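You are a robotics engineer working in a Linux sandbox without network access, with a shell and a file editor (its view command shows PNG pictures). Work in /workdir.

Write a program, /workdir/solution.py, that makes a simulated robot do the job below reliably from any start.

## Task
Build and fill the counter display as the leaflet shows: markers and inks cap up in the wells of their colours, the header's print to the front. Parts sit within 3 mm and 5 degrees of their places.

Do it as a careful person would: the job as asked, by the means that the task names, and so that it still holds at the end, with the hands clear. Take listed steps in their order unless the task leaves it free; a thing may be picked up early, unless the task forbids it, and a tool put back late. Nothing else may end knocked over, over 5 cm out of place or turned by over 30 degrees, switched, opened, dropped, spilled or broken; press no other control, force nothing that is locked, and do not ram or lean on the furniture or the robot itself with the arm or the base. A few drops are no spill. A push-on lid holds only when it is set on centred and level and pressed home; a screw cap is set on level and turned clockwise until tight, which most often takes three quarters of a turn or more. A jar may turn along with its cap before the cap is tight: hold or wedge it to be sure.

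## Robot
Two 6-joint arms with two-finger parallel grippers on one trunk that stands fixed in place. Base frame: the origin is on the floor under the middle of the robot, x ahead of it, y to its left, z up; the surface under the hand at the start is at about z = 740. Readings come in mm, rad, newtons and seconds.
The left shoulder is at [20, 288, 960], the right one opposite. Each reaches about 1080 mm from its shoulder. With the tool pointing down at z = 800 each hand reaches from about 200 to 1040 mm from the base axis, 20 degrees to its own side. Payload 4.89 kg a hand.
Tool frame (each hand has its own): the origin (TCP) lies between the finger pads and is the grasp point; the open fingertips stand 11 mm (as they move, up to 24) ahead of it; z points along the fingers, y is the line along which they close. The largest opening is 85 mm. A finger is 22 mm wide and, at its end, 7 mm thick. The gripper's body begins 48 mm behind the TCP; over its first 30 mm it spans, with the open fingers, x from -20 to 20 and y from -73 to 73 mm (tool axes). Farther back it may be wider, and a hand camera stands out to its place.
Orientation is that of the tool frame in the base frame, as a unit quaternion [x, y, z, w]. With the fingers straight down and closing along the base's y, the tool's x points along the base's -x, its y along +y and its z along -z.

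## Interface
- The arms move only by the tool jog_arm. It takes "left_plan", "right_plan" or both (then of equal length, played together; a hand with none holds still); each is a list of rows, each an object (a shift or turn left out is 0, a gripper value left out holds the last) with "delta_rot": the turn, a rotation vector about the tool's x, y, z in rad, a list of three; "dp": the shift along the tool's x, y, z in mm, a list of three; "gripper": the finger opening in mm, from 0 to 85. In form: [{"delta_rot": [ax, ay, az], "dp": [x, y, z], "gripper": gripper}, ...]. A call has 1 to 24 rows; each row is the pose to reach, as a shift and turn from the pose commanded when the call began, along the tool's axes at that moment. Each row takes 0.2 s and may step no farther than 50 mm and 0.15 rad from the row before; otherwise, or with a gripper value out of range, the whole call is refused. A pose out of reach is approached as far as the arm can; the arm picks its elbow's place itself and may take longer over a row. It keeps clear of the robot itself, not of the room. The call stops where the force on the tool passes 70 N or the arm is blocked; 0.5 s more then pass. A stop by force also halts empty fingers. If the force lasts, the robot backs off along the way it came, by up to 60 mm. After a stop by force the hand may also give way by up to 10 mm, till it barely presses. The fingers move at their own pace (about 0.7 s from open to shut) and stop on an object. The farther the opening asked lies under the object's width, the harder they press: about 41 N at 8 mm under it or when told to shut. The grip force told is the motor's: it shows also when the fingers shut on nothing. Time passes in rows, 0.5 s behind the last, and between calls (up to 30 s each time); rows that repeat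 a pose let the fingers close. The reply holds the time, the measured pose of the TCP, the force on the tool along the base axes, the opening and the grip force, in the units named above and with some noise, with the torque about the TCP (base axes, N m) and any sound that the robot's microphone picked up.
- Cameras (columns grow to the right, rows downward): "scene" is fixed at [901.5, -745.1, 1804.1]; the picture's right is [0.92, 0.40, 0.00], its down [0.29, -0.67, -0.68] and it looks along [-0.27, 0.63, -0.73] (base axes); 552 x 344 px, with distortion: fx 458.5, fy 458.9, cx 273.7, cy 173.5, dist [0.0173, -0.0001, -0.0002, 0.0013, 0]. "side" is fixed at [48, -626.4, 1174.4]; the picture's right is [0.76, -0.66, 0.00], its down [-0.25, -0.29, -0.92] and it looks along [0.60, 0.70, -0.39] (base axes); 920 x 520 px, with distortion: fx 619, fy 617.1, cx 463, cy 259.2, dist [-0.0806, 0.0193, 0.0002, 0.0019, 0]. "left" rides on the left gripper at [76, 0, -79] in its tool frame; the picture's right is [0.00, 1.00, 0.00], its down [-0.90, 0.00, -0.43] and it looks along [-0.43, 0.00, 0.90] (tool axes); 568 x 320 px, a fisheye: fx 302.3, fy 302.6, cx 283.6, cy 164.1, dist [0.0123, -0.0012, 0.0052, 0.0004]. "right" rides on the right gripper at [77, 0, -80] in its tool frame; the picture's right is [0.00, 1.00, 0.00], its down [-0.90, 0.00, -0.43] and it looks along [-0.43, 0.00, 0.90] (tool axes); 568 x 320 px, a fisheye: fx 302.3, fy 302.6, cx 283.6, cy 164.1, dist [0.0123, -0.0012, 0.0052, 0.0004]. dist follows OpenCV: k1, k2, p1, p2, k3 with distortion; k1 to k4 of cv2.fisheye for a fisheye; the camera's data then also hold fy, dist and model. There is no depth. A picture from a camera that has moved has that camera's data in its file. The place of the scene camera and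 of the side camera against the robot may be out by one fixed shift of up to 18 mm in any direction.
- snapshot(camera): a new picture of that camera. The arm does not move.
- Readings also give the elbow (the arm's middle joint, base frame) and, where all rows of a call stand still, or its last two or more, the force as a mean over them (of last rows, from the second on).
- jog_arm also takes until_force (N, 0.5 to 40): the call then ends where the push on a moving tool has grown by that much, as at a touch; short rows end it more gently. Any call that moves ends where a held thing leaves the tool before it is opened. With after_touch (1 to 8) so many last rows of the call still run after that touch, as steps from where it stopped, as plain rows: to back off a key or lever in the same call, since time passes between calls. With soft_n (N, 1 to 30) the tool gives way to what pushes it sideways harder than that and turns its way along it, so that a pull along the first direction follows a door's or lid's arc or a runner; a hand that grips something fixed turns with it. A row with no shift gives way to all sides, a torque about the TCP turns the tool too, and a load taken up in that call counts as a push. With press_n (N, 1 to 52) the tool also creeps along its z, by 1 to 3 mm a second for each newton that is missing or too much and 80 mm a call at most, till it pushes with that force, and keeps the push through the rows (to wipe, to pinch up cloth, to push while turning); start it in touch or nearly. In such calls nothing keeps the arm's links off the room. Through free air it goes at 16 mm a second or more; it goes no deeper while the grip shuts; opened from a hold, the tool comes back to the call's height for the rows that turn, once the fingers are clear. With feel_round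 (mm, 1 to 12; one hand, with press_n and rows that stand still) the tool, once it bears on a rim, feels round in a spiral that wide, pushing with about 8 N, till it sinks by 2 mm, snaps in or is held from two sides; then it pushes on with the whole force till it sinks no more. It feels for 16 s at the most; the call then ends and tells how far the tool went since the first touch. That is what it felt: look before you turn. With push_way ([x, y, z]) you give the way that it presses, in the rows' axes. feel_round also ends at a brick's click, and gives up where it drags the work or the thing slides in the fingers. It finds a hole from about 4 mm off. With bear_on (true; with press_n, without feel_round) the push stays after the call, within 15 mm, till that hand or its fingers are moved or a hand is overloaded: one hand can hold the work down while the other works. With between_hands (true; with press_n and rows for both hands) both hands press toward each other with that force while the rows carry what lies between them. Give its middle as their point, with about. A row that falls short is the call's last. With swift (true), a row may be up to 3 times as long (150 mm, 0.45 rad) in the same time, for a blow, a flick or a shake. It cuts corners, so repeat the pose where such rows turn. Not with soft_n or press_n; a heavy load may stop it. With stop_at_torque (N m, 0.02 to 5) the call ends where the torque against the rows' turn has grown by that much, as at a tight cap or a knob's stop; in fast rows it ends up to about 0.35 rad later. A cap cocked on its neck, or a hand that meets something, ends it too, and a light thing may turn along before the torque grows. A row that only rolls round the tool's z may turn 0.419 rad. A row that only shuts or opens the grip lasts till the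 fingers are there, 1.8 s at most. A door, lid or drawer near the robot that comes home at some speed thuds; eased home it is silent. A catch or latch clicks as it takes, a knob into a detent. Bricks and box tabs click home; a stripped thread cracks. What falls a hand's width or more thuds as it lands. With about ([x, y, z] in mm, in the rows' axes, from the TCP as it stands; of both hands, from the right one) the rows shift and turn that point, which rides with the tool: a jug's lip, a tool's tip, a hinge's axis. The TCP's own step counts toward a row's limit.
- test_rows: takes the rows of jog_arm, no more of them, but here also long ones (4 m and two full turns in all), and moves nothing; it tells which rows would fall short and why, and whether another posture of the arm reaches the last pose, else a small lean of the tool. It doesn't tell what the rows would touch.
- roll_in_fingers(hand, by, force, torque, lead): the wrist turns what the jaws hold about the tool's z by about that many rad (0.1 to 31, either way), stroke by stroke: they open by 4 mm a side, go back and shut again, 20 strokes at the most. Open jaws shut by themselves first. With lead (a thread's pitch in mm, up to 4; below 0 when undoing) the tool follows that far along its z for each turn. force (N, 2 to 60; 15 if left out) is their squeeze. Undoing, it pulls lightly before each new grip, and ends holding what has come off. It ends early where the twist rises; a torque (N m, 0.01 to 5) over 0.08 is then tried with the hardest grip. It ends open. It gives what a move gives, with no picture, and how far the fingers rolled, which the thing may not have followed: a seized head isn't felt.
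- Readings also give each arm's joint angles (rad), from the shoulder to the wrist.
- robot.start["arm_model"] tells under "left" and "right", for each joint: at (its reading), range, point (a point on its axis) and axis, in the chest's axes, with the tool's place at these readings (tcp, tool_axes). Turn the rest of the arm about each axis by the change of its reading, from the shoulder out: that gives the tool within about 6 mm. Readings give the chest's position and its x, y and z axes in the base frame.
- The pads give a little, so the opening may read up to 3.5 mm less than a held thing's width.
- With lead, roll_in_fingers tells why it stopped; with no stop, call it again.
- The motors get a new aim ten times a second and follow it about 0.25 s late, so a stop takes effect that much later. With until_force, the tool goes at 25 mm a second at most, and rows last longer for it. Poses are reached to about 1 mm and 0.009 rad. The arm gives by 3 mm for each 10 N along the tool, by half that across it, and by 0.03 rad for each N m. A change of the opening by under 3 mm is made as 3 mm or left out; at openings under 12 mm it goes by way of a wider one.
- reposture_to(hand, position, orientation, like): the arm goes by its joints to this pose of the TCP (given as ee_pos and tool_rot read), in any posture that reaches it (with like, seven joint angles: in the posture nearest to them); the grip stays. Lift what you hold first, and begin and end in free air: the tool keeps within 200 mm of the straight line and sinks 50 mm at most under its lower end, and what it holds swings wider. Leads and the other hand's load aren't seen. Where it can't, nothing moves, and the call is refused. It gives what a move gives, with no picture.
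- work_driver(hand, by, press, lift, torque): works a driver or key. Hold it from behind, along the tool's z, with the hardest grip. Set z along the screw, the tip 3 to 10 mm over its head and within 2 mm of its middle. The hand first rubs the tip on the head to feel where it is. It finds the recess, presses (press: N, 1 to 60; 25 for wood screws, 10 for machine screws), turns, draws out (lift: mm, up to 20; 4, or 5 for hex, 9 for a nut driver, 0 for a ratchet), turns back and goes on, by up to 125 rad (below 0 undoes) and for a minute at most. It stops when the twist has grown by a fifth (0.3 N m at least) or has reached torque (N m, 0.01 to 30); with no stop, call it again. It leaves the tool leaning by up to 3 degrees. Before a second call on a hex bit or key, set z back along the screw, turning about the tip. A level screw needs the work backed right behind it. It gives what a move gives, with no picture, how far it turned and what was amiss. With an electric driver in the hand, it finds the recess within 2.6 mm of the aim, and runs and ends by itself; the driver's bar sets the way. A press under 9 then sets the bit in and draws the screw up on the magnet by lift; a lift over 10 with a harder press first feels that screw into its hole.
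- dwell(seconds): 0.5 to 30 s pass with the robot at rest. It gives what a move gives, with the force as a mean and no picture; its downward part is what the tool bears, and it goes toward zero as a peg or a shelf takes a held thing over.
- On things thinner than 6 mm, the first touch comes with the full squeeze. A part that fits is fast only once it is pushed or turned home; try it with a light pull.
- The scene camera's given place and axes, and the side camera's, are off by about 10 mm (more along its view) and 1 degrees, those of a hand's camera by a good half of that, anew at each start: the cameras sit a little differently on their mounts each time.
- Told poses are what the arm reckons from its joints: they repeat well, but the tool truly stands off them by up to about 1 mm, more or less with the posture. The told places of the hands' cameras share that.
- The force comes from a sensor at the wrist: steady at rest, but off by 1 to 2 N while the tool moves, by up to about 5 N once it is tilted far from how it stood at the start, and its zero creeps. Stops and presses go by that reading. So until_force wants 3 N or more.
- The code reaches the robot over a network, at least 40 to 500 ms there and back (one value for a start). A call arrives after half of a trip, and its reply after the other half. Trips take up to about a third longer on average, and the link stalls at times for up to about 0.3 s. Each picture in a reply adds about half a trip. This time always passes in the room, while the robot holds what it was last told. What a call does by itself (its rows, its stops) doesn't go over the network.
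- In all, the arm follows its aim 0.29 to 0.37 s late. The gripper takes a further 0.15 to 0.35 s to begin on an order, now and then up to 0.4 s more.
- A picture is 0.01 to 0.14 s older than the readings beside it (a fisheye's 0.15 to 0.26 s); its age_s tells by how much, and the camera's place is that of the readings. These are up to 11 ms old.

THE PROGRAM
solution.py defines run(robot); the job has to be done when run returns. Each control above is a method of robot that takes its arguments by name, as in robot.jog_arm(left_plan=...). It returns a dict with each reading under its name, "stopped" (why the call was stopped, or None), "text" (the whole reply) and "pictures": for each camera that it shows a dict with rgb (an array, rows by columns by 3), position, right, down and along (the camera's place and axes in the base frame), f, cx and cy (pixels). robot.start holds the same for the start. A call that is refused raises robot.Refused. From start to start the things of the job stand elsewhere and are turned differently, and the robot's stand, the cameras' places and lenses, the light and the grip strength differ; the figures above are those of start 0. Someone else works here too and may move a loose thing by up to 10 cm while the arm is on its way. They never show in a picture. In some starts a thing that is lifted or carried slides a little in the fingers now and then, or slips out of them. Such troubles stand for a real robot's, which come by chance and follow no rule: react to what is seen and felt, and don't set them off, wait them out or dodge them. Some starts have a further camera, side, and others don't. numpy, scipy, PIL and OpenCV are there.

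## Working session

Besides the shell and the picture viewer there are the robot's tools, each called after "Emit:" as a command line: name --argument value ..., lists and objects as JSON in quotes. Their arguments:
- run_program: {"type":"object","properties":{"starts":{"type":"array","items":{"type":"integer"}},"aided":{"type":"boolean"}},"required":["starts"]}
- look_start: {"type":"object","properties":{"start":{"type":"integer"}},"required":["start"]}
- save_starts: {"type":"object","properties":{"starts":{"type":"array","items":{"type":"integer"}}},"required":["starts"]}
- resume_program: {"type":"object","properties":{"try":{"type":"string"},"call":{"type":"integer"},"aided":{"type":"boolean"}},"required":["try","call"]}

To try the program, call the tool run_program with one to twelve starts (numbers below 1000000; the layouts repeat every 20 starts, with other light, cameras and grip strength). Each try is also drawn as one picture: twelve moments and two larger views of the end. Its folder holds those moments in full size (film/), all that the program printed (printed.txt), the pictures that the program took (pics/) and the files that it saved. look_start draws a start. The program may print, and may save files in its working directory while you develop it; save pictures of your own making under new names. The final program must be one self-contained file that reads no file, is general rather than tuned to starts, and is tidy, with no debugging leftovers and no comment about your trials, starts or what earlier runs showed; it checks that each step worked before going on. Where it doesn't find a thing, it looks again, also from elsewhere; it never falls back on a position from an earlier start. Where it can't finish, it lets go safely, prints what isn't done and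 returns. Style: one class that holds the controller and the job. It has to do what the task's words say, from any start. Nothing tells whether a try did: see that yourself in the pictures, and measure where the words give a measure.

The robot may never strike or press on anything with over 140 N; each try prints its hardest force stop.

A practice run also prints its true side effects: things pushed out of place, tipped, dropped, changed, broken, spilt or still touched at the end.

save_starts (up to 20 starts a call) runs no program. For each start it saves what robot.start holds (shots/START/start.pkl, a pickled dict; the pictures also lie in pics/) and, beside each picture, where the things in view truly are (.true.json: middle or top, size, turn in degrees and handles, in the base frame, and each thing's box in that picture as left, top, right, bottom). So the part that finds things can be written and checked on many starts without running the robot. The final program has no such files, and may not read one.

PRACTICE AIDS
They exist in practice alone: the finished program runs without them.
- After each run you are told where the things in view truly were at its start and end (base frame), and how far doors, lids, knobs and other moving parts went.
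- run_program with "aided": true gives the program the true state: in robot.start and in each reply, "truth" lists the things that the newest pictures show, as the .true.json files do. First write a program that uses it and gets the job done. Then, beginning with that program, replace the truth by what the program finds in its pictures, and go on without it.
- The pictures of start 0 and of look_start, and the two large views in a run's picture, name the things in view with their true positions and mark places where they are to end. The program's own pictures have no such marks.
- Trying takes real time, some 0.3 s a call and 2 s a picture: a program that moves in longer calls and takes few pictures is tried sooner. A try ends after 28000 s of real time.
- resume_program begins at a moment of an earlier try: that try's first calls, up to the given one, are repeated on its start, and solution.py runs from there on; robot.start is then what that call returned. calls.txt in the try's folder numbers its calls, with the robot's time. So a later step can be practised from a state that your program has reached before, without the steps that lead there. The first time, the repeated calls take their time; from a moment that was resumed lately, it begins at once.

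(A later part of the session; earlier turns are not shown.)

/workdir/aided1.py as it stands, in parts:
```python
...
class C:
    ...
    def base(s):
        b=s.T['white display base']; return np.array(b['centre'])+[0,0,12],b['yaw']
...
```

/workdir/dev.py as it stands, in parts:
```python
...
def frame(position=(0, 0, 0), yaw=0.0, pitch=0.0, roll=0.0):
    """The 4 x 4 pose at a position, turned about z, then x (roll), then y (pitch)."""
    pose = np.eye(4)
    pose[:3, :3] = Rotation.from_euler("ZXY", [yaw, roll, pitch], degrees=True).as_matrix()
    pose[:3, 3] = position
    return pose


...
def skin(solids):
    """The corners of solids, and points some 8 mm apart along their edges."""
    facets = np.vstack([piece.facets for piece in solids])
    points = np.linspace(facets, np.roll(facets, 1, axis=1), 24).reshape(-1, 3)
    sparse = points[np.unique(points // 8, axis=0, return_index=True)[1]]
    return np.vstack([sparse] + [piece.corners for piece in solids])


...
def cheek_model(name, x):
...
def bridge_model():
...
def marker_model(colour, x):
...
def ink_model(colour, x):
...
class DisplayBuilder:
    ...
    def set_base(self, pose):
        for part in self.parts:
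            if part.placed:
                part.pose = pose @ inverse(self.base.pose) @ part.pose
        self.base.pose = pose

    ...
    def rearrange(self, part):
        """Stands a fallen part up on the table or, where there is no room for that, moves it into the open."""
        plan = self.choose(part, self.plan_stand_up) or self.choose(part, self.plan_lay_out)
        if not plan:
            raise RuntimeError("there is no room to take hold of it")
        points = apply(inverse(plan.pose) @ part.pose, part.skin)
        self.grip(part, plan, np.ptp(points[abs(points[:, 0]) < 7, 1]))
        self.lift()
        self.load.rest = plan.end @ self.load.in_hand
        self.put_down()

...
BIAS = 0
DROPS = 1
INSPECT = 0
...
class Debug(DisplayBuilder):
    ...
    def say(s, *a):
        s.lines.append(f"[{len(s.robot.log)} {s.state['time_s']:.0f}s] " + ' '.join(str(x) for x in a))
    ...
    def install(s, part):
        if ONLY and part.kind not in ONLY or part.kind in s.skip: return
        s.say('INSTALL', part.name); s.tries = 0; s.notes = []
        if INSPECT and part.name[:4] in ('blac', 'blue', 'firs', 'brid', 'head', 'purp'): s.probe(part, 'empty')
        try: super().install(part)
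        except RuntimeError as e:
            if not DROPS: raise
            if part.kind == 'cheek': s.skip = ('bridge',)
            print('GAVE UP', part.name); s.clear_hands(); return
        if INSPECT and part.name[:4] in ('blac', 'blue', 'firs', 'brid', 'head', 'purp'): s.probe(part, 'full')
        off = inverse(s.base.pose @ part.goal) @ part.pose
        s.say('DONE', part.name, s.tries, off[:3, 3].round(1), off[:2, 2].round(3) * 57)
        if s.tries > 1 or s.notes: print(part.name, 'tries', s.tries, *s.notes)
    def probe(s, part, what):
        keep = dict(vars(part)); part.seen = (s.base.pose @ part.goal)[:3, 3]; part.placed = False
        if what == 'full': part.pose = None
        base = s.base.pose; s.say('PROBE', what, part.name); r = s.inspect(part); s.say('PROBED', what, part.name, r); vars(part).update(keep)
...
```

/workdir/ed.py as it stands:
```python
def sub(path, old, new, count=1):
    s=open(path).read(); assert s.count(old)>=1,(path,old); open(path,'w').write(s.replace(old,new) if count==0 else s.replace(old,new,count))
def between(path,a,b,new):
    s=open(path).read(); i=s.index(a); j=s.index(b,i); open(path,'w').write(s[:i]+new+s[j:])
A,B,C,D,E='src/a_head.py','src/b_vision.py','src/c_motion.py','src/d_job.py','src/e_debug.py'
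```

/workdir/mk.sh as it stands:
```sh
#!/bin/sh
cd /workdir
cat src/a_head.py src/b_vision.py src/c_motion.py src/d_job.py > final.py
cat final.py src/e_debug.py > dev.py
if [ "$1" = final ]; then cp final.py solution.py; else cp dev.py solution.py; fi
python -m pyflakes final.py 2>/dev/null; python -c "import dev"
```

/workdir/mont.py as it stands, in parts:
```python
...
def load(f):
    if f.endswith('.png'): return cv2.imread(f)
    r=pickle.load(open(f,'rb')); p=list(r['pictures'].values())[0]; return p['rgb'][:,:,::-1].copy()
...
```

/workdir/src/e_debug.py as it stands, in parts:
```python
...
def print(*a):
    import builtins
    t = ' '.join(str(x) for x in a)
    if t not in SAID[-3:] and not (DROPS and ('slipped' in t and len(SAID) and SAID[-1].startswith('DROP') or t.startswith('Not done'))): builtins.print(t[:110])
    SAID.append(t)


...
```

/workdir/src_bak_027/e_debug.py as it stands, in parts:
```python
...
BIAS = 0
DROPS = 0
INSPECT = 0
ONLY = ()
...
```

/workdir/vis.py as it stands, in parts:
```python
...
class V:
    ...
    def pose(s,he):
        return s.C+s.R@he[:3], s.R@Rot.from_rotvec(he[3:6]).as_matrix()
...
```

Emit:
run_program --starts '[1063,1064,1065,1066,1067,1068]' --aided true

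```text
start 1063: the program ran to its end; ended at 1636 s after 1000 calls; force stops 0; side effects: none; picture: runs/029_start1063/film.png
truly, at the start (base frame, mm): white display base middle [588.0, -49.0, 752.0], turned -167.0 degrees; teal side cheek middle [670.0, 245.0, 783.0], turned -90.0 degrees; teal side cheek middle [670.0, 155.0, 783.0], turned -90.0 degrees; printed header board middle [718.0, 200.0, 844.0], turned -90.0 degrees; teal marker bridge middle [530.0, 205.0, 759.0], turned -90.0 degrees; black refill marker middle [713.0, -390.0, 811.0], turned -90.0 degrees; blue refill marker middle [658.0, -445.0, 811.0], turned -90.0 degrees; green refill marker middle [658.0, -335.0, 811.0], turned -90.0 degrees; orange refill marker middle [713.0, -445.0, 811.0], turned -90.0 degrees; red refill marker middle [713.0, -335.0, 811.0], turned -90.0 degrees; purple refill marker middle [658.0, -390.0, 811.0], turned -90.0 degrees; black ink refill middle [578.0, -380.0, 777.0], turned -53.0 degrees; blue ink refill middle [506.0, -284.0, 777.0], turned -53.0 degrees; red ink refill middle [542.0, -332.0, 777.0], turned -53.0 degrees; ink bottle tray middle [542.0, -332.0, 746.0], turned -53.0 degrees; leaflet middle [909.0, -76.0, 873.0], turned -86.0 degrees
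truly, at the end (base frame, mm): white display base middle [588.0, -49.0, 752.0], turned -167.0 degrees; teal side cheek middle [702.0, -34.0, 785.0], turned 103.0 degrees; teal side cheek middle [479.0, -84.0, 785.0], turned -78.0 degrees; printed header board middle [600.0, -102.0, 846.0], turned -167.0 degrees; teal marker bridge middle [591.0, -59.0, 815.0], turned 13.0 degrees; black refill marker middle [673.0, -41.0, 813.0], turned -17.0 degrees; blue refill marker middle [641.0, -48.0, 813.0], turned 11.0 degrees; green refill marker middle [607.0, -55.0, 813.0], turned -17.0 degrees; orange refill marker middle [573.0, -62.0, 813.0], turned -46.0 degrees; red refill marker middle [542.0, -70.0, 813.0], turned -52.0 degrees; purple refill marker middle [508.0, -78.0, 813.0], turned -46.0 degrees; black ink refill middle [638.0, 4.0, 779.0], turned -121.0 degrees; blue ink refill middle [579.0, -10.0, 779.0], turned -131.0 degrees; red ink refill middle [520.0, -23.0, 779.0], turned 127.0 degrees; ink bottle tray middle [542.0, -332.0, 746.0], turned -53.0 degrees
DROP first cheek
first cheek tries 3 layout standup
DROP blue marker
DROP red marker
DROP red ink
red ink tries 3 layout standup
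header tries 1 push3 lean-1.2/-1.7mm
The display is built and filled.

start 1064: the program ran to its end; ended at 2162 s after 1212 calls; force stops 0; side effects: none; picture: runs/029_start1064/film.png
truly, at the start (base frame, mm): white display base middle [429.0, -118.0, 752.0], turned 8.0 degrees; teal side cheek middle [470.0, 245.0, 783.0], turned -90.0 degrees; teal side cheek middle [470.0, 155.0, 783.0], turned -90.0 degrees; printed header board middle [518.0, 200.0, 844.0], turned -90.0 degrees; teal marker bridge middle [330.0, 205.0, 759.0], turned -90.0 degrees; black refill marker middle [513.0, -390.0, 811.0], turned -90.0 degrees; blue refill marker middle [458.0, -445.0, 811.0], turned -90.0 degrees; green refill marker middle [458.0, -335.0, 811.0], turned -90.0 degrees; orange refill marker middle [513.0, -445.0, 811.0], turned -90.0 degrees; red refill marker middle [513.0, -335.0, 811.0], turned -90.0 degrees; purple refill marker middle [458.0, -390.0, 811.0], turned -90.0 degrees; black ink refill middle [352.0, -450.0, 777.0], turned -97.0 degrees; blue ink refill middle [367.0, -331.0, 777.0], turned -97.0 degrees; red ink refill middle [359.0, -391.0, 777.0], turned -97.0 degrees; leaflet middle [759.0, -150.0, 873.0], turned -96.0 degrees; ink bottle tray middle [359.0, -391.0, 746.0], turned -97.0 degrees
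truly, at the end (base frame, mm): white display base middle [431.0, -118.0, 752.0], turned 8.0 degrees; teal side cheek middle [316.0, -124.0, 785.0], turned -82.0 degrees; teal side cheek middle [542.0, -93.0, 785.0], turned 98.0 degrees; printed header board middle [424.0, -64.0, 846.0], turned 8.0 degrees; teal marker bridge middle [429.0, -109.0, 815.0], turned 8.0 degrees; black refill marker middle [344.0, -120.0, 813.0], turned -22.0 degrees; blue refill marker middle [378.0, -116.0, 813.0], turned -24.0 degrees; green refill marker middle [412.0, -112.0, 813.0], turned -38.0 degrees; orange refill marker middle [447.0, -107.0, 813.0], turned -52.0 degrees; red refill marker middle [479.0, -102.0, 813.0], turned -67.0 degrees; purple refill marker middle [513.0, -98.0, 813.0], turned -77.0 degrees; black ink refill middle [377.0, -166.0, 779.0], turned 28.0 degrees; blue ink refill middle [436.0, -159.0, 779.0], turned 25.0 degrees; red ink refill middle [496.0, -151.0, 779.0], turned 42.0 degrees; ink bottle tray middle [359.0, -391.0, 746.0], turned -97.0 degrees
DROP second cheek
second cheek tries 6 layout standup layout standup layout standup
DROP green marker
DROP purple marker
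DROP black ink
black ink tries 3 layout standup
red ink: it is not where it was
header tries 1 lean-2.3/-3.5mm lean-2.3/-3.5mm lean-0.8/-1.5mm
The display is built and filled.

start 1065: the program ran to its end; ended at 4316 s after 2113 calls; force stops 0; side effects: display cheek on the floor; display black marker on the floor; display red ink on the floor; picture: runs/029_start1065/film.png
truly, at the start (base frame, mm): white display base middle [505.0, -39.0, 752.0], turned 17.0 degrees; teal side cheek middle [620.0, 295.0, 783.0], turned -90.0 degrees; teal side cheek middle [620.0, 205.0, 783.0], turned -90.0 degrees; printed header board middle [668.0, 250.0, 844.0], turned -90.0 degrees; teal marker bridge middle [480.0, 255.0, 759.0], turned -90.0 degrees; black refill marker middle [663.0, -340.0, 811.0], turned -90.0 degrees; blue refill marker middle [608.0, -395.0, 811.0], turned -90.0 degrees; green refill marker middle [608.0, -285.0, 811.0], turned -90.0 degrees; orange refill marker middle [663.0, -395.0, 811.0], turned -90.0 degrees; red refill marker middle [663.0, -285.0, 811.0], turned -90.0 degrees; purple refill marker middle [608.0, -340.0, 811.0], turned -90.0 degrees; black ink refill middle [535.0, -392.0, 777.0], turned -93.0 degrees; blue ink refill middle [541.0, -272.0, 777.0], turned -93.0 degrees; red ink refill middle [538.0, -332.0, 777.0], turned -93.0 degrees; ink bottle tray middle [538.0, -332.0, 746.0], turned -93.0 degrees
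truly, at the end (base frame, mm): white display base middle [505.0, -39.0, 752.0], turned 17.0 degrees; teal side cheek middle [429.0, 598.0, 3.0], turned -7.0 degrees; teal side cheek middle [393.0, -62.0, 785.0], turned -73.0 degrees; printed header board middle [489.0, 13.0, 846.0], turned 17.0 degrees; teal marker bridge middle [480.0, 255.0, 759.0], turned -90.0 degrees; black refill marker middle [43.0, -267.0, 9.0], turned 110.0 degrees; blue refill marker middle [453.0, -44.0, 813.0], turned -157.0 degrees; green refill marker middle [487.0, -34.0, 813.0], turned -13.0 degrees; orange refill marker middle [518.0, -24.0, 813.0], turned -43.0 degrees; red refill marker middle [551.0, -15.0, 813.0], turned -57.0 degrees; purple refill marker middle [584.0, -5.0, 813.0], turned -44.0 degrees; black ink refill middle [459.0, -94.0, 779.0], turned -16.0 degrees; blue ink refill middle [516.0, -76.0, 779.0], turned 26.0 degrees; red ink refill middle [841.0, 867.0, 15.0], turned 141.0 degrees; ink bottle tray middle [538.0, -332.0, 746.0], turned -93.0 degrees
DROP second cheek
second cheek: it is not where it was
second cheek: there is no room to take hold of it
second cheek: the left arm fell short (out of reach)
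GAVE UP second cheek
DROP black marker
black marker: there is no room to take hold of it
black marker: the black marker is not to be seen
GAVE UP black marker
DROP blue marker
blue marker tries 3 layout layout standup
DROP red ink
red ink: the red ink is not to be seen
GAVE UP red ink
header: it is not where it was
header tries 1 push2 slid5 lean-0.6/-1.6mm

start 1066: the program ran to its end; ended at 2537 s after 1424 calls; force stops 0; side effects: display red ink on the floor; picture: runs/029_start1066/film.png
truly, at the start (base frame, mm): white display base middle [434.0, -29.0, 752.0], turned -6.0 degrees; teal side cheek middle [520.0, 345.0, 783.0], turned -90.0 degrees; teal side cheek middle [520.0, 255.0, 783.0], turned -90.0 degrees; printed header board middle [568.0, 300.0, 844.0], turned -90.0 degrees; teal marker bridge middle [380.0, 305.0, 759.0], turned -90.0 degrees; black refill marker middle [562.0, -290.0, 811.0], turned -90.0 degrees; blue refill marker middle [507.0, -345.0, 811.0], turned -90.0 degrees; green refill marker middle [507.0, -235.0, 811.0], turned -90.0 degrees; orange refill marker middle [562.0, -345.0, 811.0], turned -90.0 degrees; red refill marker middle [562.0, -235.0, 811.0], turned -90.0 degrees; purple refill marker middle [507.0, -290.0, 811.0], turned -90.0 degrees; black ink refill middle [329.0, -382.0, 777.0], turned -85.0 degrees; blue ink refill middle [319.0, -262.0, 777.0], turned -85.0 degrees; red ink refill middle [324.0, -322.0, 777.0], turned -85.0 degrees; leaflet middle [750.0, -102.0, 873.0], turned -84.0 degrees; ink bottle tray middle [324.0, -322.0, 746.0], turned -85.0 degrees
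truly, at the end (base frame, mm): white display base middle [434.0, -28.0, 752.0], turned -6.0 degrees; teal side cheek middle [549.0, -31.0, 785.0], turned -96.0 degrees; teal side cheek middle [323.0, -5.0, 785.0], turned -96.0 degrees; printed header board middle [441.0, 26.0, 846.0], turned -6.0 degrees; teal marker bridge middle [436.0, -18.0, 815.0], turned 174.0 degrees; black refill marker middle [352.0, -9.0, 813.0], turned -7.0 degrees; blue refill marker middle [384.0, -14.0, 813.0], turned -37.0 degrees; green refill marker middle [420.0, -17.0, 813.0], turned -102.0 degrees; orange refill marker middle [452.0, -21.0, 813.0], turned -95.0 degrees; red refill marker middle [487.0, -25.0, 813.0], turned -82.0 degrees; purple refill marker middle [520.0, -28.0, 813.0], turned -81.0 degrees; black ink refill middle [370.0, -61.0, 779.0], turned -10.0 degrees; blue ink refill middle [430.0, -68.0, 779.0], turned 24.0 degrees; red ink refill middle [12.0, -332.0, 15.0], turned 30.0 degrees; ink bottle tray middle [324.0, -322.0, 746.0], turned -85.0 degrees
DROP first cheek
first cheek: the fingers met something
first cheek tries 3 layout layout layout standup
DROP green marker
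DROP orange marker
DROP black ink
black ink: it is not where it was
black ink tries 4 layout standup standup
red ink: it is not where it was
red ink: the red ink is not to be seen
GAVE UP red ink
header tries 1 lean2.0/3.4mm lean-0.8/-1.6mm

start 1067: the program ran to its end; ended at 1886 s after 1209 calls; force stops 0; side effects: none; picture: runs/029_start1067/film.png
truly, at the start (base frame, mm): white display base middle [508.0, -111.0, 752.0], turned -162.0 degrees; teal side cheek middle [620.0, 295.0, 783.0], turned -90.0 degrees; teal side cheek middle [620.0, 205.0, 783.0], turned -90.0 degrees; printed header board middle [668.0, 250.0, 844.0], turned -90.0 degrees; teal marker bridge middle [480.0, 255.0, 759.0], turned -90.0 degrees; black refill marker middle [663.0, -340.0, 811.0], turned -90.0 degrees; blue refill marker middle [608.0, -395.0, 811.0], turned -90.0 degrees; green refill marker middle [608.0, -285.0, 811.0], turned -90.0 degrees; orange refill marker middle [663.0, -395.0, 811.0], turned -90.0 degrees; red refill marker middle [663.0, -285.0, 811.0], turned -90.0 degrees; purple refill marker middle [608.0, -340.0, 811.0], turned -90.0 degrees; black ink refill middle [449.0, -401.0, 777.0], turned -98.0 degrees; blue ink refill middle [465.0, -282.0, 777.0], turned -98.0 degrees; red ink refill middle [457.0, -341.0, 777.0], turned -98.0 degrees; ink bottle tray middle [457.0, -341.0, 746.0], turned -98.0 degrees; leaflet middle [819.0, -157.0, 873.0], turned -87.0 degrees
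truly, at the end (base frame, mm): white display base middle [508.0, -111.0, 752.0], turned -162.0 degrees; teal side cheek middle [619.0, -84.0, 785.0], turned -72.0 degrees; teal side cheek middle [403.0, -157.0, 785.0], turned -72.0 degrees; printed header board middle [525.0, -165.0, 846.0], turned -162.0 degrees; teal marker bridge middle [511.0, -121.0, 815.0], turned 18.0 degrees; black refill marker middle [593.0, -94.0, 813.0], turned -54.0 degrees; blue refill marker middle [559.0, -105.0, 813.0], turned -26.0 degrees; green refill marker middle [526.0, -115.0, 813.0], turned -117.0 degrees; orange refill marker middle [495.0, -127.0, 813.0], turned -57.0 degrees; red refill marker middle [462.0, -137.0, 813.0], turned -65.0 degrees; purple refill marker middle [429.0, -147.0, 813.0], turned -71.0 degrees; black ink refill middle [552.0, -54.0, 779.0], turned -164.0 degrees; blue ink refill middle [495.0, -72.0, 779.0], turned -70.0 degrees; red ink refill middle [439.0, -91.0, 779.0], turned -158.0 degrees; ink bottle tray middle [459.0, -341.0, 746.0], turned -97.0 degrees
DROP first cheek
first cheek: the fingers did not close on it
first cheek: the left arm fell short (out of reach)
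first cheek: the right arm fell short (out of reach)
first cheek tries 3 layout layout layout layout standup
DROP black marker
blue marker tries 2
DROP red marker
DROP blue ink
blue ink: it is not where it was
blue ink tries 3 layout standup standup
header tries 1 lean0.3/0.6mm
The display is built and filled.

start 1068: the program ran to its end; ended at 1964 s after 959 calls; force stops 0; side effects: none; picture: runs/029_start1068/film.png
truly, at the start (base frame, mm): white display base middle [516.0, 21.0, 752.0], turned 86.0 degrees; teal side cheek middle [620.0, 345.0, 783.0], turned -90.0 degrees; teal side cheek middle [620.0, 255.0, 783.0], turned -90.0 degrees; printed header board middle [668.0, 300.0, 844.0], turned -90.0 degrees; teal marker bridge middle [480.0, 305.0, 759.0], turned -90.0 degrees; black refill marker middle [663.0, -290.0, 811.0], turned -90.0 degrees; blue refill marker middle [608.0, -345.0, 811.0], turned -90.0 degrees; green refill marker middle [608.0, -235.0, 811.0], turned -90.0 degrees; orange refill marker middle [663.0, -345.0, 811.0], turned -90.0 degrees; red refill marker middle [663.0, -235.0, 811.0], turned -90.0 degrees; purple refill marker middle [608.0, -290.0, 811.0], turned -90.0 degrees; black ink refill middle [522.0, -316.0, 777.0], turned -94.0 degrees; blue ink refill middle [530.0, -196.0, 777.0], turned -94.0 degrees; red ink refill middle [526.0, -256.0, 777.0], turned -94.0 degrees; ink bottle tray middle [526.0, -256.0, 746.0], turned -94.0 degrees
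truly, at the end (base frame, mm): white display base middle [516.0, 21.0, 752.0], turned 86.0 degrees; teal side cheek middle [498.0, -92.0, 785.0], turned 176.0 degrees; teal side cheek middle [514.0, 136.0, 785.0], turned 176.0 degrees; printed header board middle [461.0, 25.0, 846.0], turned 86.0 degrees; teal marker bridge middle [506.0, 22.0, 815.0], turned 86.0 degrees; black refill marker middle [499.0, -62.0, 813.0], turned -131.0 degrees; blue refill marker middle [501.0, -29.0, 813.0], turned 27.0 degrees; green refill marker middle [505.0, 5.0, 813.0], turned -65.0 degrees; orange refill marker middle [507.0, 38.0, 813.0], turned -19.0 degrees; red refill marker middle [509.0, 72.0, 813.0], turned 0.0 degrees; purple refill marker middle [512.0, 106.0, 813.0], turned -20.0 degrees; black ink refill middle [551.0, -42.0, 779.0], turned 177.0 degrees; blue ink refill middle [555.0, 19.0, 779.0], turned -74.0 degrees; red ink refill middle [559.0, 78.0, 779.0], turned 94.0 degrees; ink bottle tray middle [526.0, -256.0, 746.0], turned -94.0 degrees
DROP bridge
bridge tries 1 push4
DROP black marker
DROP red marker
DROP black ink
black ink: the fingers met something
black ink tries 4 layout layout standup
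blue ink: it is not where it was
header tries 1 lean-2.1/-3.9mm lean-1.4/-1.9mm lean-0.9/-0.9mm
The display is built and filled.
```

```bash
cd /workdir; sed -n '/INSTALL second/,/INSTALL black marker/p' runs/029_start1065/trace.txt | grep -v "   base" | cut -c1-150 | tail -32; echo; grep -n "INSTALL\|DROP\|REARR\|plan_\|grasp\|CLEAR" runs/029_start1065/trace.txt | sed -n '/INSTALL black marker/,/INSTALL blue marker/p' | cut -c1-150 | head -24
```

```text
[391 777s]    search_loose second cheek 1 0.52 49 err [468.1 -83.7  -9.6] tilt 7.5/0
[391 777s]    search_loose second cheek 1 0.53 50 err [468.1 -83.8  -9.4] tilt 7.5/0
[391 777s]    search_loose second cheek 20 0.49 47 err [465.7 -85.6   2. ] tilt 7.2/0
[391 777s]    search_loose second cheek 1 0.5 48 err [466.  -85.5   0.8] tilt 7.1/0
[391 777s]    search_loose second cheek 1 0.5 48 err [466.1 -85.1   0.4] tilt 7.0/0
[391 777s]    search_loose second cheek 25 0.5 57 err [ 472.  -109.9   -9.3] tilt 83.4/0
[391 777s]    search_loose second cheek 1 0.46 53 err [ 468.5 -109.2   -2.5] tilt 79.5/0
[391 777s]    search_loose second cheek 1 0.49 56 err [ 467.9 -108.    -0.3] tilt 79.5/0
[391 777s]    search_loose second cheek 25 0.52 60 err [467.3 -99.   -0.9] tilt 87.6/0
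[391 777s]    search_loose second cheek 1 0.56 65 err [467.2 -98.   -0.1] tilt 90.6/0
[391 777s]    search_loose second cheek 1 0.57 67 err [467.1 -97.6   0.3] tilt 92.3/0
[391 777s]    search_loose second cheek 25 0.57 66 err [467.  -97.6   0. ] tilt 91.9/0
[391 777s]    search_loose second cheek 1 0.59 69 err [467.  -97.7   0.5] tilt 92.6/0
[391 777s]    search_loose second cheek 1 0.6 69 err [467.  -97.7   0.7] tilt 93.0/0
[391 777s]    search_loose second cheek 25 0.44 52 err [ 465.2 -115.6    3.9] tilt 90.0/0
[391 777s]    search_loose second cheek 1 0.45 53 err [ 465.3 -116.     3.8] tilt 90.0/0
[391 777s]    search_loose second cheek 1 0.44 52 err [ 465.4 -116.1    3.7] tilt 90.1/0
[391 777s]    search_loose second cheek 25 0.45 54 err [ 464.4 -110.9   16.9] tilt 86.6/0
[391 777s]    search_loose second cheek 1 0.46 54 err [ 464.1 -110.3   17.7] tilt 84.8/0
[391 777s]    search_loose second cheek 1 0.47 56 err [ 464.3 -109.8   16.6] tilt 84.2/0
[391 777s]    search_loose second cheek 20 0.48 38 err [ 477.7 -124.7  -12.1] tilt 30.6/0
[391 777s]    search_loose second cheek 1 0.46 36 err [ 477.7 -125.2  -12.9] tilt 29.9/0
[391 777s]    search_loose second cheek 1 0.43 34 err [ 478.3 -125.7  -13.1] tilt 30.8/0
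[391 777s] REARRANGE second cheek err [467.  -97.7   0.7] tilt 93.0/0
[393 799s]   plan_stand_up left None
[393 799s]   plan_stand_up right None
[393 799s]   plan_lay_out left None 2
[393 799s]   plan_lay_out right None 2
[393 799s] CLEAR
[399 807s] CLEAR
[405 808s] CLEAR
[405 808s] INSTALL black marker

404:[405 808s] INSTALL black marker
405:[409 812s]   grasp right [ 664. -338.  860.  -45.   -0.    0.] 34 part [ 664. -338.  744.] [-0. -0.  1.] flat True
413:[431 846s] DROP mid [ 500. -148. 1035.]
414:[434 853s] CLEAR
422:[503 1180s] REARRANGE black marker err [ 135.2 -173.9  807.4] tilt 96.7/90
423:[503 1180s]   plan_stand_up right None
424:[505 1208s]   plan_stand_up left None
425:[670 1208s]   plan_lay_out right None 2
426:[880 1208s]   plan_lay_out left None 2
427:[880 1208s] CLEAR
441:[1030 1985s] CLEAR
448:[1183 2772s] CLEAR
449:[1183 2772s] INSTALL blue marker
```

```bash
cd /workdir; cat > track.py <<'E'
import sys,pickle,numpy as np
L=pickle.load(open(f'runs/{sys.argv[1]}/log.pkl','rb')); a,b=map(int,sys.argv[3:5]); last=None
for i,e in enumerate(L[:b]):
    if i<a: continue
    T=[t for t in e[2].get('truth',[]) if sys.argv[2] in t['name']]
    if T:
        k=[(t['centre'],t['tilt']) for t in T]
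        if last is None or len(k)!=len(last) or max(np.linalg.norm(np.subtract(p[0],q[0])) for p,q in zip(k,last))>8: print(i+1,e[0],k); last=k
E
python track.py 029_start1066 "red ink" 0 2000; grep -n "INSTALL\|DROP\|REARR" runs/029_start1066/trace.txt | sed -n '/INSTALL black ink/,$p' | cut -c1-120
```

```text
1 start [([324.0, -322.0, 777.0], 0)]
737 jog_arm [([93.0, -474.0, 32.0], 132)]
738 jog_arm [([12.0, -332.0, 15.0], 90)]
525:[705 1189s] INSTALL black ink
534:[736 1221s] DROP mid [ 340. -306.  976.]
557:[752 1240s] REARRANGE black ink err [0.2 1.7 1.6] tilt 93.6/90
590:[799 1342s] REARRANGE black ink err [1.1 0.2 0. ] tilt 90.0/90
615:[826 1414s] REARRANGE black ink err [1. 1. 0.] tilt 90.0/90
660:[957 1697s] INSTALL blue ink
683:[1000 1758s] INSTALL red ink
739:[1352 2432s] INSTALL header
```

```bash
cd /workdir; python track.py 029_start1065 "cheek" 125 405 | cut -c1-170; grep -n "INSTALL\|DROP\|REARR\|plan_\|grasp\|CLEAR\|follow" runs/029_start1065/trace.txt | sed -n '/INSTALL second/,/INSTALL black marker/p' | cut -c1-150 | head -40; python track.py 029_start1065 "black refill" 425 520 | cut -c1-170;  python track.py 029_start1065 "red ink" 1400 2100 | cut -c1-170; grep -n "DROP" runs/029_start1065/trace.txt
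```

```text
126 snapshot [([620.0, 295.0, 783.0], 0), ([393.0, -62.0, 785.0], 0)]
141 jog_arm [([620.0, 295.0, 823.0], 0), ([393.0, -62.0, 785.0], 0)]
145 jog_arm [([619.0, 295.0, 943.0], 0), ([393.0, -62.0, 785.0], 0)]
146 jog_arm [([616.0, 163.0, 937.0], 0), ([393.0, -62.0, 785.0], 0)]
147 jog_arm [([642.0, 218.0, 765.0], 90), ([393.0, -62.0, 785.0], 0)]
202 jog_arm [([642.0, 219.0, 805.0], 90), ([393.0, -62.0, 785.0], 0)]
204 jog_arm [([642.0, 220.0, 985.0], 90), ([393.0, -62.0, 785.0], 0)]
205 jog_arm [([474.0, 587.0, 732.0], 26), ([393.0, -62.0, 785.0], 0)]
206 jog_arm [([429.0, 598.0, 3.0], 90), ([393.0, -62.0, 785.0], 0)]
95:[126 161s] INSTALL second cheek
96:[128 161s]   grasp left [619. 294. 800.   0. -10.   0.] 64 part [619. 294. 744.] [-0. -0.  1.] flat True
97:[132 167s]    follow second cheek 1 0.96 49 err [-0.8  0.1 -0.1] tilt 0.0/0
98:[136 175s]    follow second cheek 1 0.86 87 err [-0.9 -0.  -0.4] tilt 0.0/0
99:[138 178s]    follow second cheek 1 0.94 115 err [-0.4  0.  -0.3] tilt 0.0/0
104:[146 188s] DROP mid [614. 163. 960.]
105:[149 194s] CLEAR
148:[162 206s] REARRANGE second cheek err [-2.5 -1.1  1.9] tilt 90.0/90
149:[162 206s]   plan_stand_up left None
150:[164 235s]   plan_stand_up right None
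151:[182 235s]   plan_lay_out left [609. 435. 758.  16. -18.   0.] 6
152:[182 235s]   grasp left [640. 217. 782.   1. -18.   0.] 85 part [640. 178. 767.] [-0.01  1.   -0.  ] flat True
153:[185 245s]    follow second cheek 1 0.85 23 err [-2.   0.5  1.9] tilt 90.0/90
154:[193 263s]    follow second cheek 1 0.71 127 err [-2.2  0.8  1.9] tilt 90.0/90
155:[199 271s]    follow second cheek 1 0.48 104 err [-2.7  1.7  1.8] tilt 90.0/90
157:[205 281s] CLEAR
242:[298 494s]   grasp left [200. 558. 871. 193. -22.  -1.] 64 part [198. 559. 815.] [ 0.04 -0.02  1.  ] flat False
243:[304 529s]    follow second cheek NONE 0.3 28 True err [-193.5  619.9   69.4] tilt 2.5/0
244:[304 529s] CLEAR
365:[379 732s] REARRANGE second cheek err [ 471.  -110.8    7.2] tilt 92.2/0
366:[379 732s]   plan_stand_up right None
367:[381 766s]   plan_stand_up left None
368:[381 766s]   plan_lay_out right None 1
369:[381 766s]   plan_lay_out left None 1
370:[381 766s] CLEAR
396:[391 777s] REARRANGE second cheek err [467.  -97.7   0.7] tilt 93.0/0
397:[393 799s]   plan_stand_up left None
398:[393 799s]   plan_stand_up right None
399:[393 799s]   plan_lay_out left None 2
400:[393 799s]   plan_lay_out right None 2
401:[393 799s] CLEAR
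402:[399 807s] CLEAR
403:[405 808s] CLEAR
404:[405 808s] INSTALL black marker
426 jog_arm [([663.0, -339.0, 851.0], 0)]
430 jog_arm [([663.0, -339.0, 986.0], 0)]
431 jog_arm [([501.0, -148.0, 986.0], 0)]
432 jog_arm [([436.0, -210.0, 750.0], 89)]
433 jog_arm [([9.0, -166.0, 113.0], 170)]
434 jog_arm [([43.0, -267.0, 9.0], 90)]
1401 snapshot [([538.0, -332.0, 777.0], 0)]
1631 jog_arm [([538.0, -331.0, 817.0], 0)]
1635 jog_arm [([538.0, -331.0, 949.0], 0)]
1636 jog_arm [([556.0, -194.0, 948.0], 0)]
1637 jog_arm [([743.0, 72.0, 755.0], 90)]
1638 jog_arm [([825.0, 635.0, 308.0], 122)]
1639 jog_arm [([841.0, 867.0, 15.0], 90)]
104:[146 188s] DROP mid [614. 163. 960.]
413:[431 846s] DROP mid [ 500. -148. 1035.]
458:[1207 2837s] DROP mid [ 522. -196. 1035.]
729:[1636 3561s] DROP mid [ 556. -194.  967.]
```

```bash
cd /workdir; grep -n "INSTALL\|DROP\|REARR\|plan_\|grasp\|CLEAR" runs/029_start1067/trace.txt | sed -n '/INSTALL first/,/INSTALL second/p' | cut -c1-150; cat t4.py
```

```text
72:[86 96s] INSTALL first cheek
73:[88 96s]   grasp left [620. 296. 800.   0. -10.  -0.] 64 part [620. 296. 744.] [-0.  0.  1.] flat True
81:[112 141s] DROP mid [ 619.  144. 1006.]
82:[115 148s] CLEAR
111:[128 159s] REARRANGE first cheek err [0.5 2.2 0. ] tilt 90.0/90
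112:[128 159s]   plan_stand_up left None
113:[130 187s]   plan_stand_up right None
114:[157 187s]   plan_lay_out left [581. 427. 757.  16.   0.   0.] 11
115:[157 187s]   grasp left [667. -67. 757.  26.   0.   0.] 85 part [ 685. -102.  743.] [-0.44  0.9   0.  ] flat True
119:[173 231s] CLEAR
151:[188 248s] REARRANGE first cheek err [-0.3  0.7  0. ] tilt 90.0/90
152:[188 248s]   plan_stand_up left None
153:[190 278s]   plan_stand_up right None
154:[218 278s]   plan_lay_out left [581. 427. 757.  16.   0.   0.] 12
155:[218 278s]   grasp left [668. -68. 757.  26.   0.   0.] 85 part [ 685. -103.  743.] [-0.44  0.9   0.  ] flat True
159:[234 322s] CLEAR
160:[237 329s] CLEAR
185:[250 340s] REARRANGE first cheek err [0.8 1.4 0. ] tilt 90.0/90
186:[250 340s]   plan_stand_up left None
187:[252 370s]   plan_stand_up right None
188:[286 370s]   plan_lay_out left None 12
189:[303 370s]   plan_lay_out right [492.  38. 757.  35.   0.   0.] 7
190:[303 370s]   grasp right [666. -60. 757.  26.   0.   0.] 85 part [683. -95. 743.] [-0.44  0.9   0.  ] flat True
194:[319 422s] CLEAR
195:[322 429s] CLEAR
226:[336 444s] REARRANGE first cheek err [0.3 1.2 0. ] tilt 90.0/90
227:[336 444s]   plan_stand_up left None
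228:[338 472s]   plan_stand_up right None
229:[357 472s]   plan_lay_out left [581. 427. 757.  16.   0.   0.] 9
230:[357 472s]   grasp left [658. -40. 757.  27.   0.   0.] 85 part [676. -74. 743.] [-0.46  0.89  0.  ] flat True
237:[385 539s] CLEAR
273:[396 551s] REARRANGE first cheek err [0.3 0.7 0. ] tilt 90.0/90
274:[398 551s]   plan_stand_up left [573. 454. 785. -74. -45.  -0.]
275:[398 551s]   grasp left [579. 434. 764. 106.  45.   0.] 65 part [591. 390. 743.] [-0.28  0.96  0.  ] flat True
281:[427 634s] CLEAR
314:[442 650s]   grasp left [579. 434. 796. 106. -10.  -0.] 64 part [579. 435. 740.] [-0. -0.  1.] flat True
336:[483 732s] INSTALL second cheek
import pickle,sys,numpy as np
np.set_printoptions(suppress=True,precision=2,linewidth=200)
from scipy.spatial.transform import Rotation as R
run,h,a,b=sys.argv[1],sys.argv[2],int(sys.argv[3]),int(sys.argv[4])
L=pickle.load(open(f'runs/{run}/log.pkl','rb'))
for i in range(a,min(b,len(L))):
    n,kw,r=L[i]
    if n=='jog_arm' and h+'_plan' in kw:
        p=kw[h+'_plan']; e=(R.from_quat(r[h+'_tool_rot'])*R.from_rotvec([0,np.pi,0])).as_euler('ZXY',degrees=True)
        print(i+1,len(p),np.round(p[-1].get('dp',[0])),np.round(r[h+'_ee_pos']),e.round(),np.array(r[h+'_joint angles']),round(r[h+'_opening']),(r['stopped'] or '')[:70])
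    elif n=='test_rows' and 'every' not in r['text']: print(i+1,r['text'][:110].replace('\n',' '))
```

```bash
cd /workdir; python t4.py 029_start1067 left 226 237 | cut -c1-170; python t4.py 029_start1067 right 312 322 | cut -c1-170; python track.py 029_start1067 cheek 160 390 | cut -c1-120; python - <<'E'
import pickle
L=pickle.load(open('runs/029_start1067/log.pkl','rb'))
for i in (233,318): print(L[i][0],L[i][1], L[i][2].get('text','')[:300], L[i][2]['left_contact_force'],L[i][2]['right_contact_force'])
E
```

```text
227 21 [ 0. -1. 98.] [669. -69. 883.] [26.  0.  0.] [0.5  0.79 0.   1.13 1.92 1.57 0.96] 85 
228 17 [-0. -0. 78.] [670. -69. 805.] [26. -0. -0.] [0.5  0.87 0.   1.2  2.08 1.57 0.96] 85 
230 2 [-0.  1. -0.] [669. -68. 805.] [26.  0. -0.] [0.5  0.87 0.   1.2  2.06 1.57 0.96] 85 
231 11 [-0. -0. 48.] [670. -68. 757.] [26.  0.  0.] [0.5  0.93 0.   1.22 2.14 1.57 0.96] 85 
233 1 [0] [671. -69. 770.] [26. -0. -0.] [0.5  0.92 0.   1.21 2.13 1.57 0.96] 0 
234 1 [0] [671. -69. 770.] [26. -0. -0.] [0.5  0.92 0.   1.21 2.13 1.57 0.96] 0 
235 1 [0] [671. -69. 770.] [26. -0. -0.] [0.5  0.92 0.   1.21 2.13 1.57 0.96] 16 
236 1 [0] [671. -69. 770.] [26. -0. -0.] [0.5  0.92 0.   1.21 2.13 1.57 0.96] 16 
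237 19 [  -0.   -1. -270.] [ 671.  -68. 1027.] [26. -0. -0.] [0.5  0.71 0.   0.9  1.61 1.57 0.95] 16 
313 2 [-0. -1. -0.] [670. -58. 804.] [26.  0.  0.] [ 0.34  0.72  0.    1.48  2.2   1.57 -0.12] 85 
314 2 [1. 1. 0.] [669. -58. 805.] [27. -0. -0.] [ 0.35  0.72  0.    1.49  2.21  1.58 -0.13] 85 
315 2 [-1.  0. -0.] [670. -57. 805.] [26.  0. -0.] [ 0.35  0.72  0.    1.48  2.2   1.57 -0.12] 85 
316 11 [ 1. -1. 48.] [670. -58. 756.] [26. -0. -0.] [ 0.35  0.79  0.    1.5   2.3   1.57 -0.12] 85 
318 1 [0] [670. -57. 767.] [27. -0. -0.] [ 0.35  0.78  0.    1.5   2.28  1.57 -0.12] 48 
319 1 [0] [671. -57. 770.] [27. -0. -0.] [ 0.35  0.78  0.    1.5   2.27  1.58 -0.12] 0 
320 1 [0] [671. -57. 770.] [27. -0. -0.] [ 0.35  0.78  0.    1.5   2.27  1.57 -0.12] 16 
321 1 [0] [671. -57. 770.] [27. -0. -0.] [ 0.35  0.78  0.    1.5   2.27  1.57 -0.12] 16 
322 19 [  -1.   -1. -270.] [ 670.  -58. 1026.] [27. -0. -0.] [ 0.35  0.51  0.    1.22  1.74  1.58 -0.12] 16 
161 jog_arm [([667.0, -69.0, 743.0], 90), ([620.0, 205.0, 783.0], 0)]
172 jog_arm [([672.0, -77.0, 743.0], 90), ([620.0, 205.0, 783.0], 0)]
174 jog_arm [([668.0, -69.0, 743.0], 90), ([620.0, 205.0, 783.0], 0)]
235 jog_arm [([666.0, -61.0, 743.0], 90), ([620.0, 205.0, 783.0], 0)]
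319 jog_arm [([662.0, -49.0, 743.0], 90), ([620.0, 205.0, 783.0], 0)]
320 jog_arm [([659.0, -41.0, 743.0], 90), ([620.0, 205.0, 783.0], 0)]
373 jog_arm [([657.0, -41.0, 783.0], 90), ([620.0, 205.0, 783.0], 0)]
375 jog_arm [([657.0, -40.0, 985.0], 90), ([620.0, 205.0, 783.0], 0)]
376 jog_arm [([581.0, 427.0, 982.0], 89), ([620.0, 205.0, 783.0], 0)]
377 jog_arm [([580.0, 426.0, 805.0], 89), ([620.0, 205.0, 783.0], 0)]
382 jog_arm [([580.0, 427.0, 756.0], 89), ([620.0, 205.0, 783.0], 0)]
383 jog_arm [([580.0, 427.0, 743.0], 90), ([620.0, 205.0, 783.0], 0)]
jog_arm {'left_plan': [{'gripper': 0}]}  [-1.9, 1.3, 24.3] [-0.1, 0.0, 0.0]
jog_arm {'right_plan': [{'gripper': 0}]}  [-0.1, -0.4, -0.6] [-3.0, -0.9, 25.9]
```

```bash
cd /workdir; cat > e8.py <<'E'
from ed import *
sub(D,'abs(points[:, 0]) < 7, 1]','abs(points[:, 0]) < 9, 1]')
sub(E,'DROPS = 1','DROPS = 0\nMOVES = 1')
sub(E,'''        s.say('INSTALL', part.name); s.tries = 0; s.notes = []
''','''        s.say('INSTALL', part.name); s.tries = 0; s.notes = []
        if MOVES: s.mislead(part)
''')
sub(E,'''    def probe(s, part, what):
''','''    def mislead(s, part):
        g = np.random.default_rng(len(s.robot.log) + int(s.base.pose[0, 3] * 100)); u = g.uniform()
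        d, a, yaw = g.uniform(8, 100), g.uniform(0, 6.3), g.uniform(-12, 12)
        def about(c): return frame(c + (d * np.cos(a), d * np.sin(a), 0), yaw) @ frame(-c)
        if u < 0.3 or part.kind == 'header' and u < 0.6:
            s.set_base(about(s.base.pose[:3, 3]) @ s.base.pose); s.notes.append(f'BASE{d:.0f}')
        elif u > 0.7:
            m = about(part.pose[:3, 3]); s.notes.append(f'PART{d:.0f}')
            for p in s.parts:
                if p.kind == part.kind and not p.placed: p.pose = m @ p.pose; p.home = m @ p.home; p.seen = p.pose[:3, 3]
            s.wide_views = []
        s.say('MISLEAD', s.notes)
    def probe(s, part, what):
''')
E
python e8.py; ./mk.sh; python - <<'E'
from dev import *
from builtins import print
c=cheek_model('c',0)
for p in (c,marker_model('red',0),ink_model('red',0),bridge_model()):
    out=[]
    for ax,cl in ((0,2),(2,0),(2,1),(0,1)):
        lo,hi=p.skin[:,ax].min(),p.skin[:,ax].max()
        xs=np.linspace(lo+min(12,(hi-lo)/2),hi-min(12,(hi-lo)/2),25)
        out.append([[round(float(f([np.ptp(p.skin[abs(p.skin[:,ax]-x)<w,cl]) if (abs(p.skin[:,ax]-x)<w).any() else -1 for x in xs]))) for f in (min,max)] for w in (7,9)])
    print(p.name,out)
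E
```

```text
c [[[5, 78], [78, 78]], [[50, 50], [50, 50]], [[6, 6], [6, 6]], [[6, 6], [6, 6]]]
red marker [[[135, 135], [135, 135]], [[18, 19], [18, 19]], [[17, 19], [18, 19]], [[19, 19], [19, 19]]]
red ink [[[66, 66], [66, 66]], [[-1, 31], [30, 31]], [[-1, 31], [30, 31]], [[31, 31], [31, 31]]]
bridge [[[0, 6], [0, 6]], [[256, 256], [256, 256]], [[48, 48], [48, 48]], [[42, 48], [42, 48]]]
```

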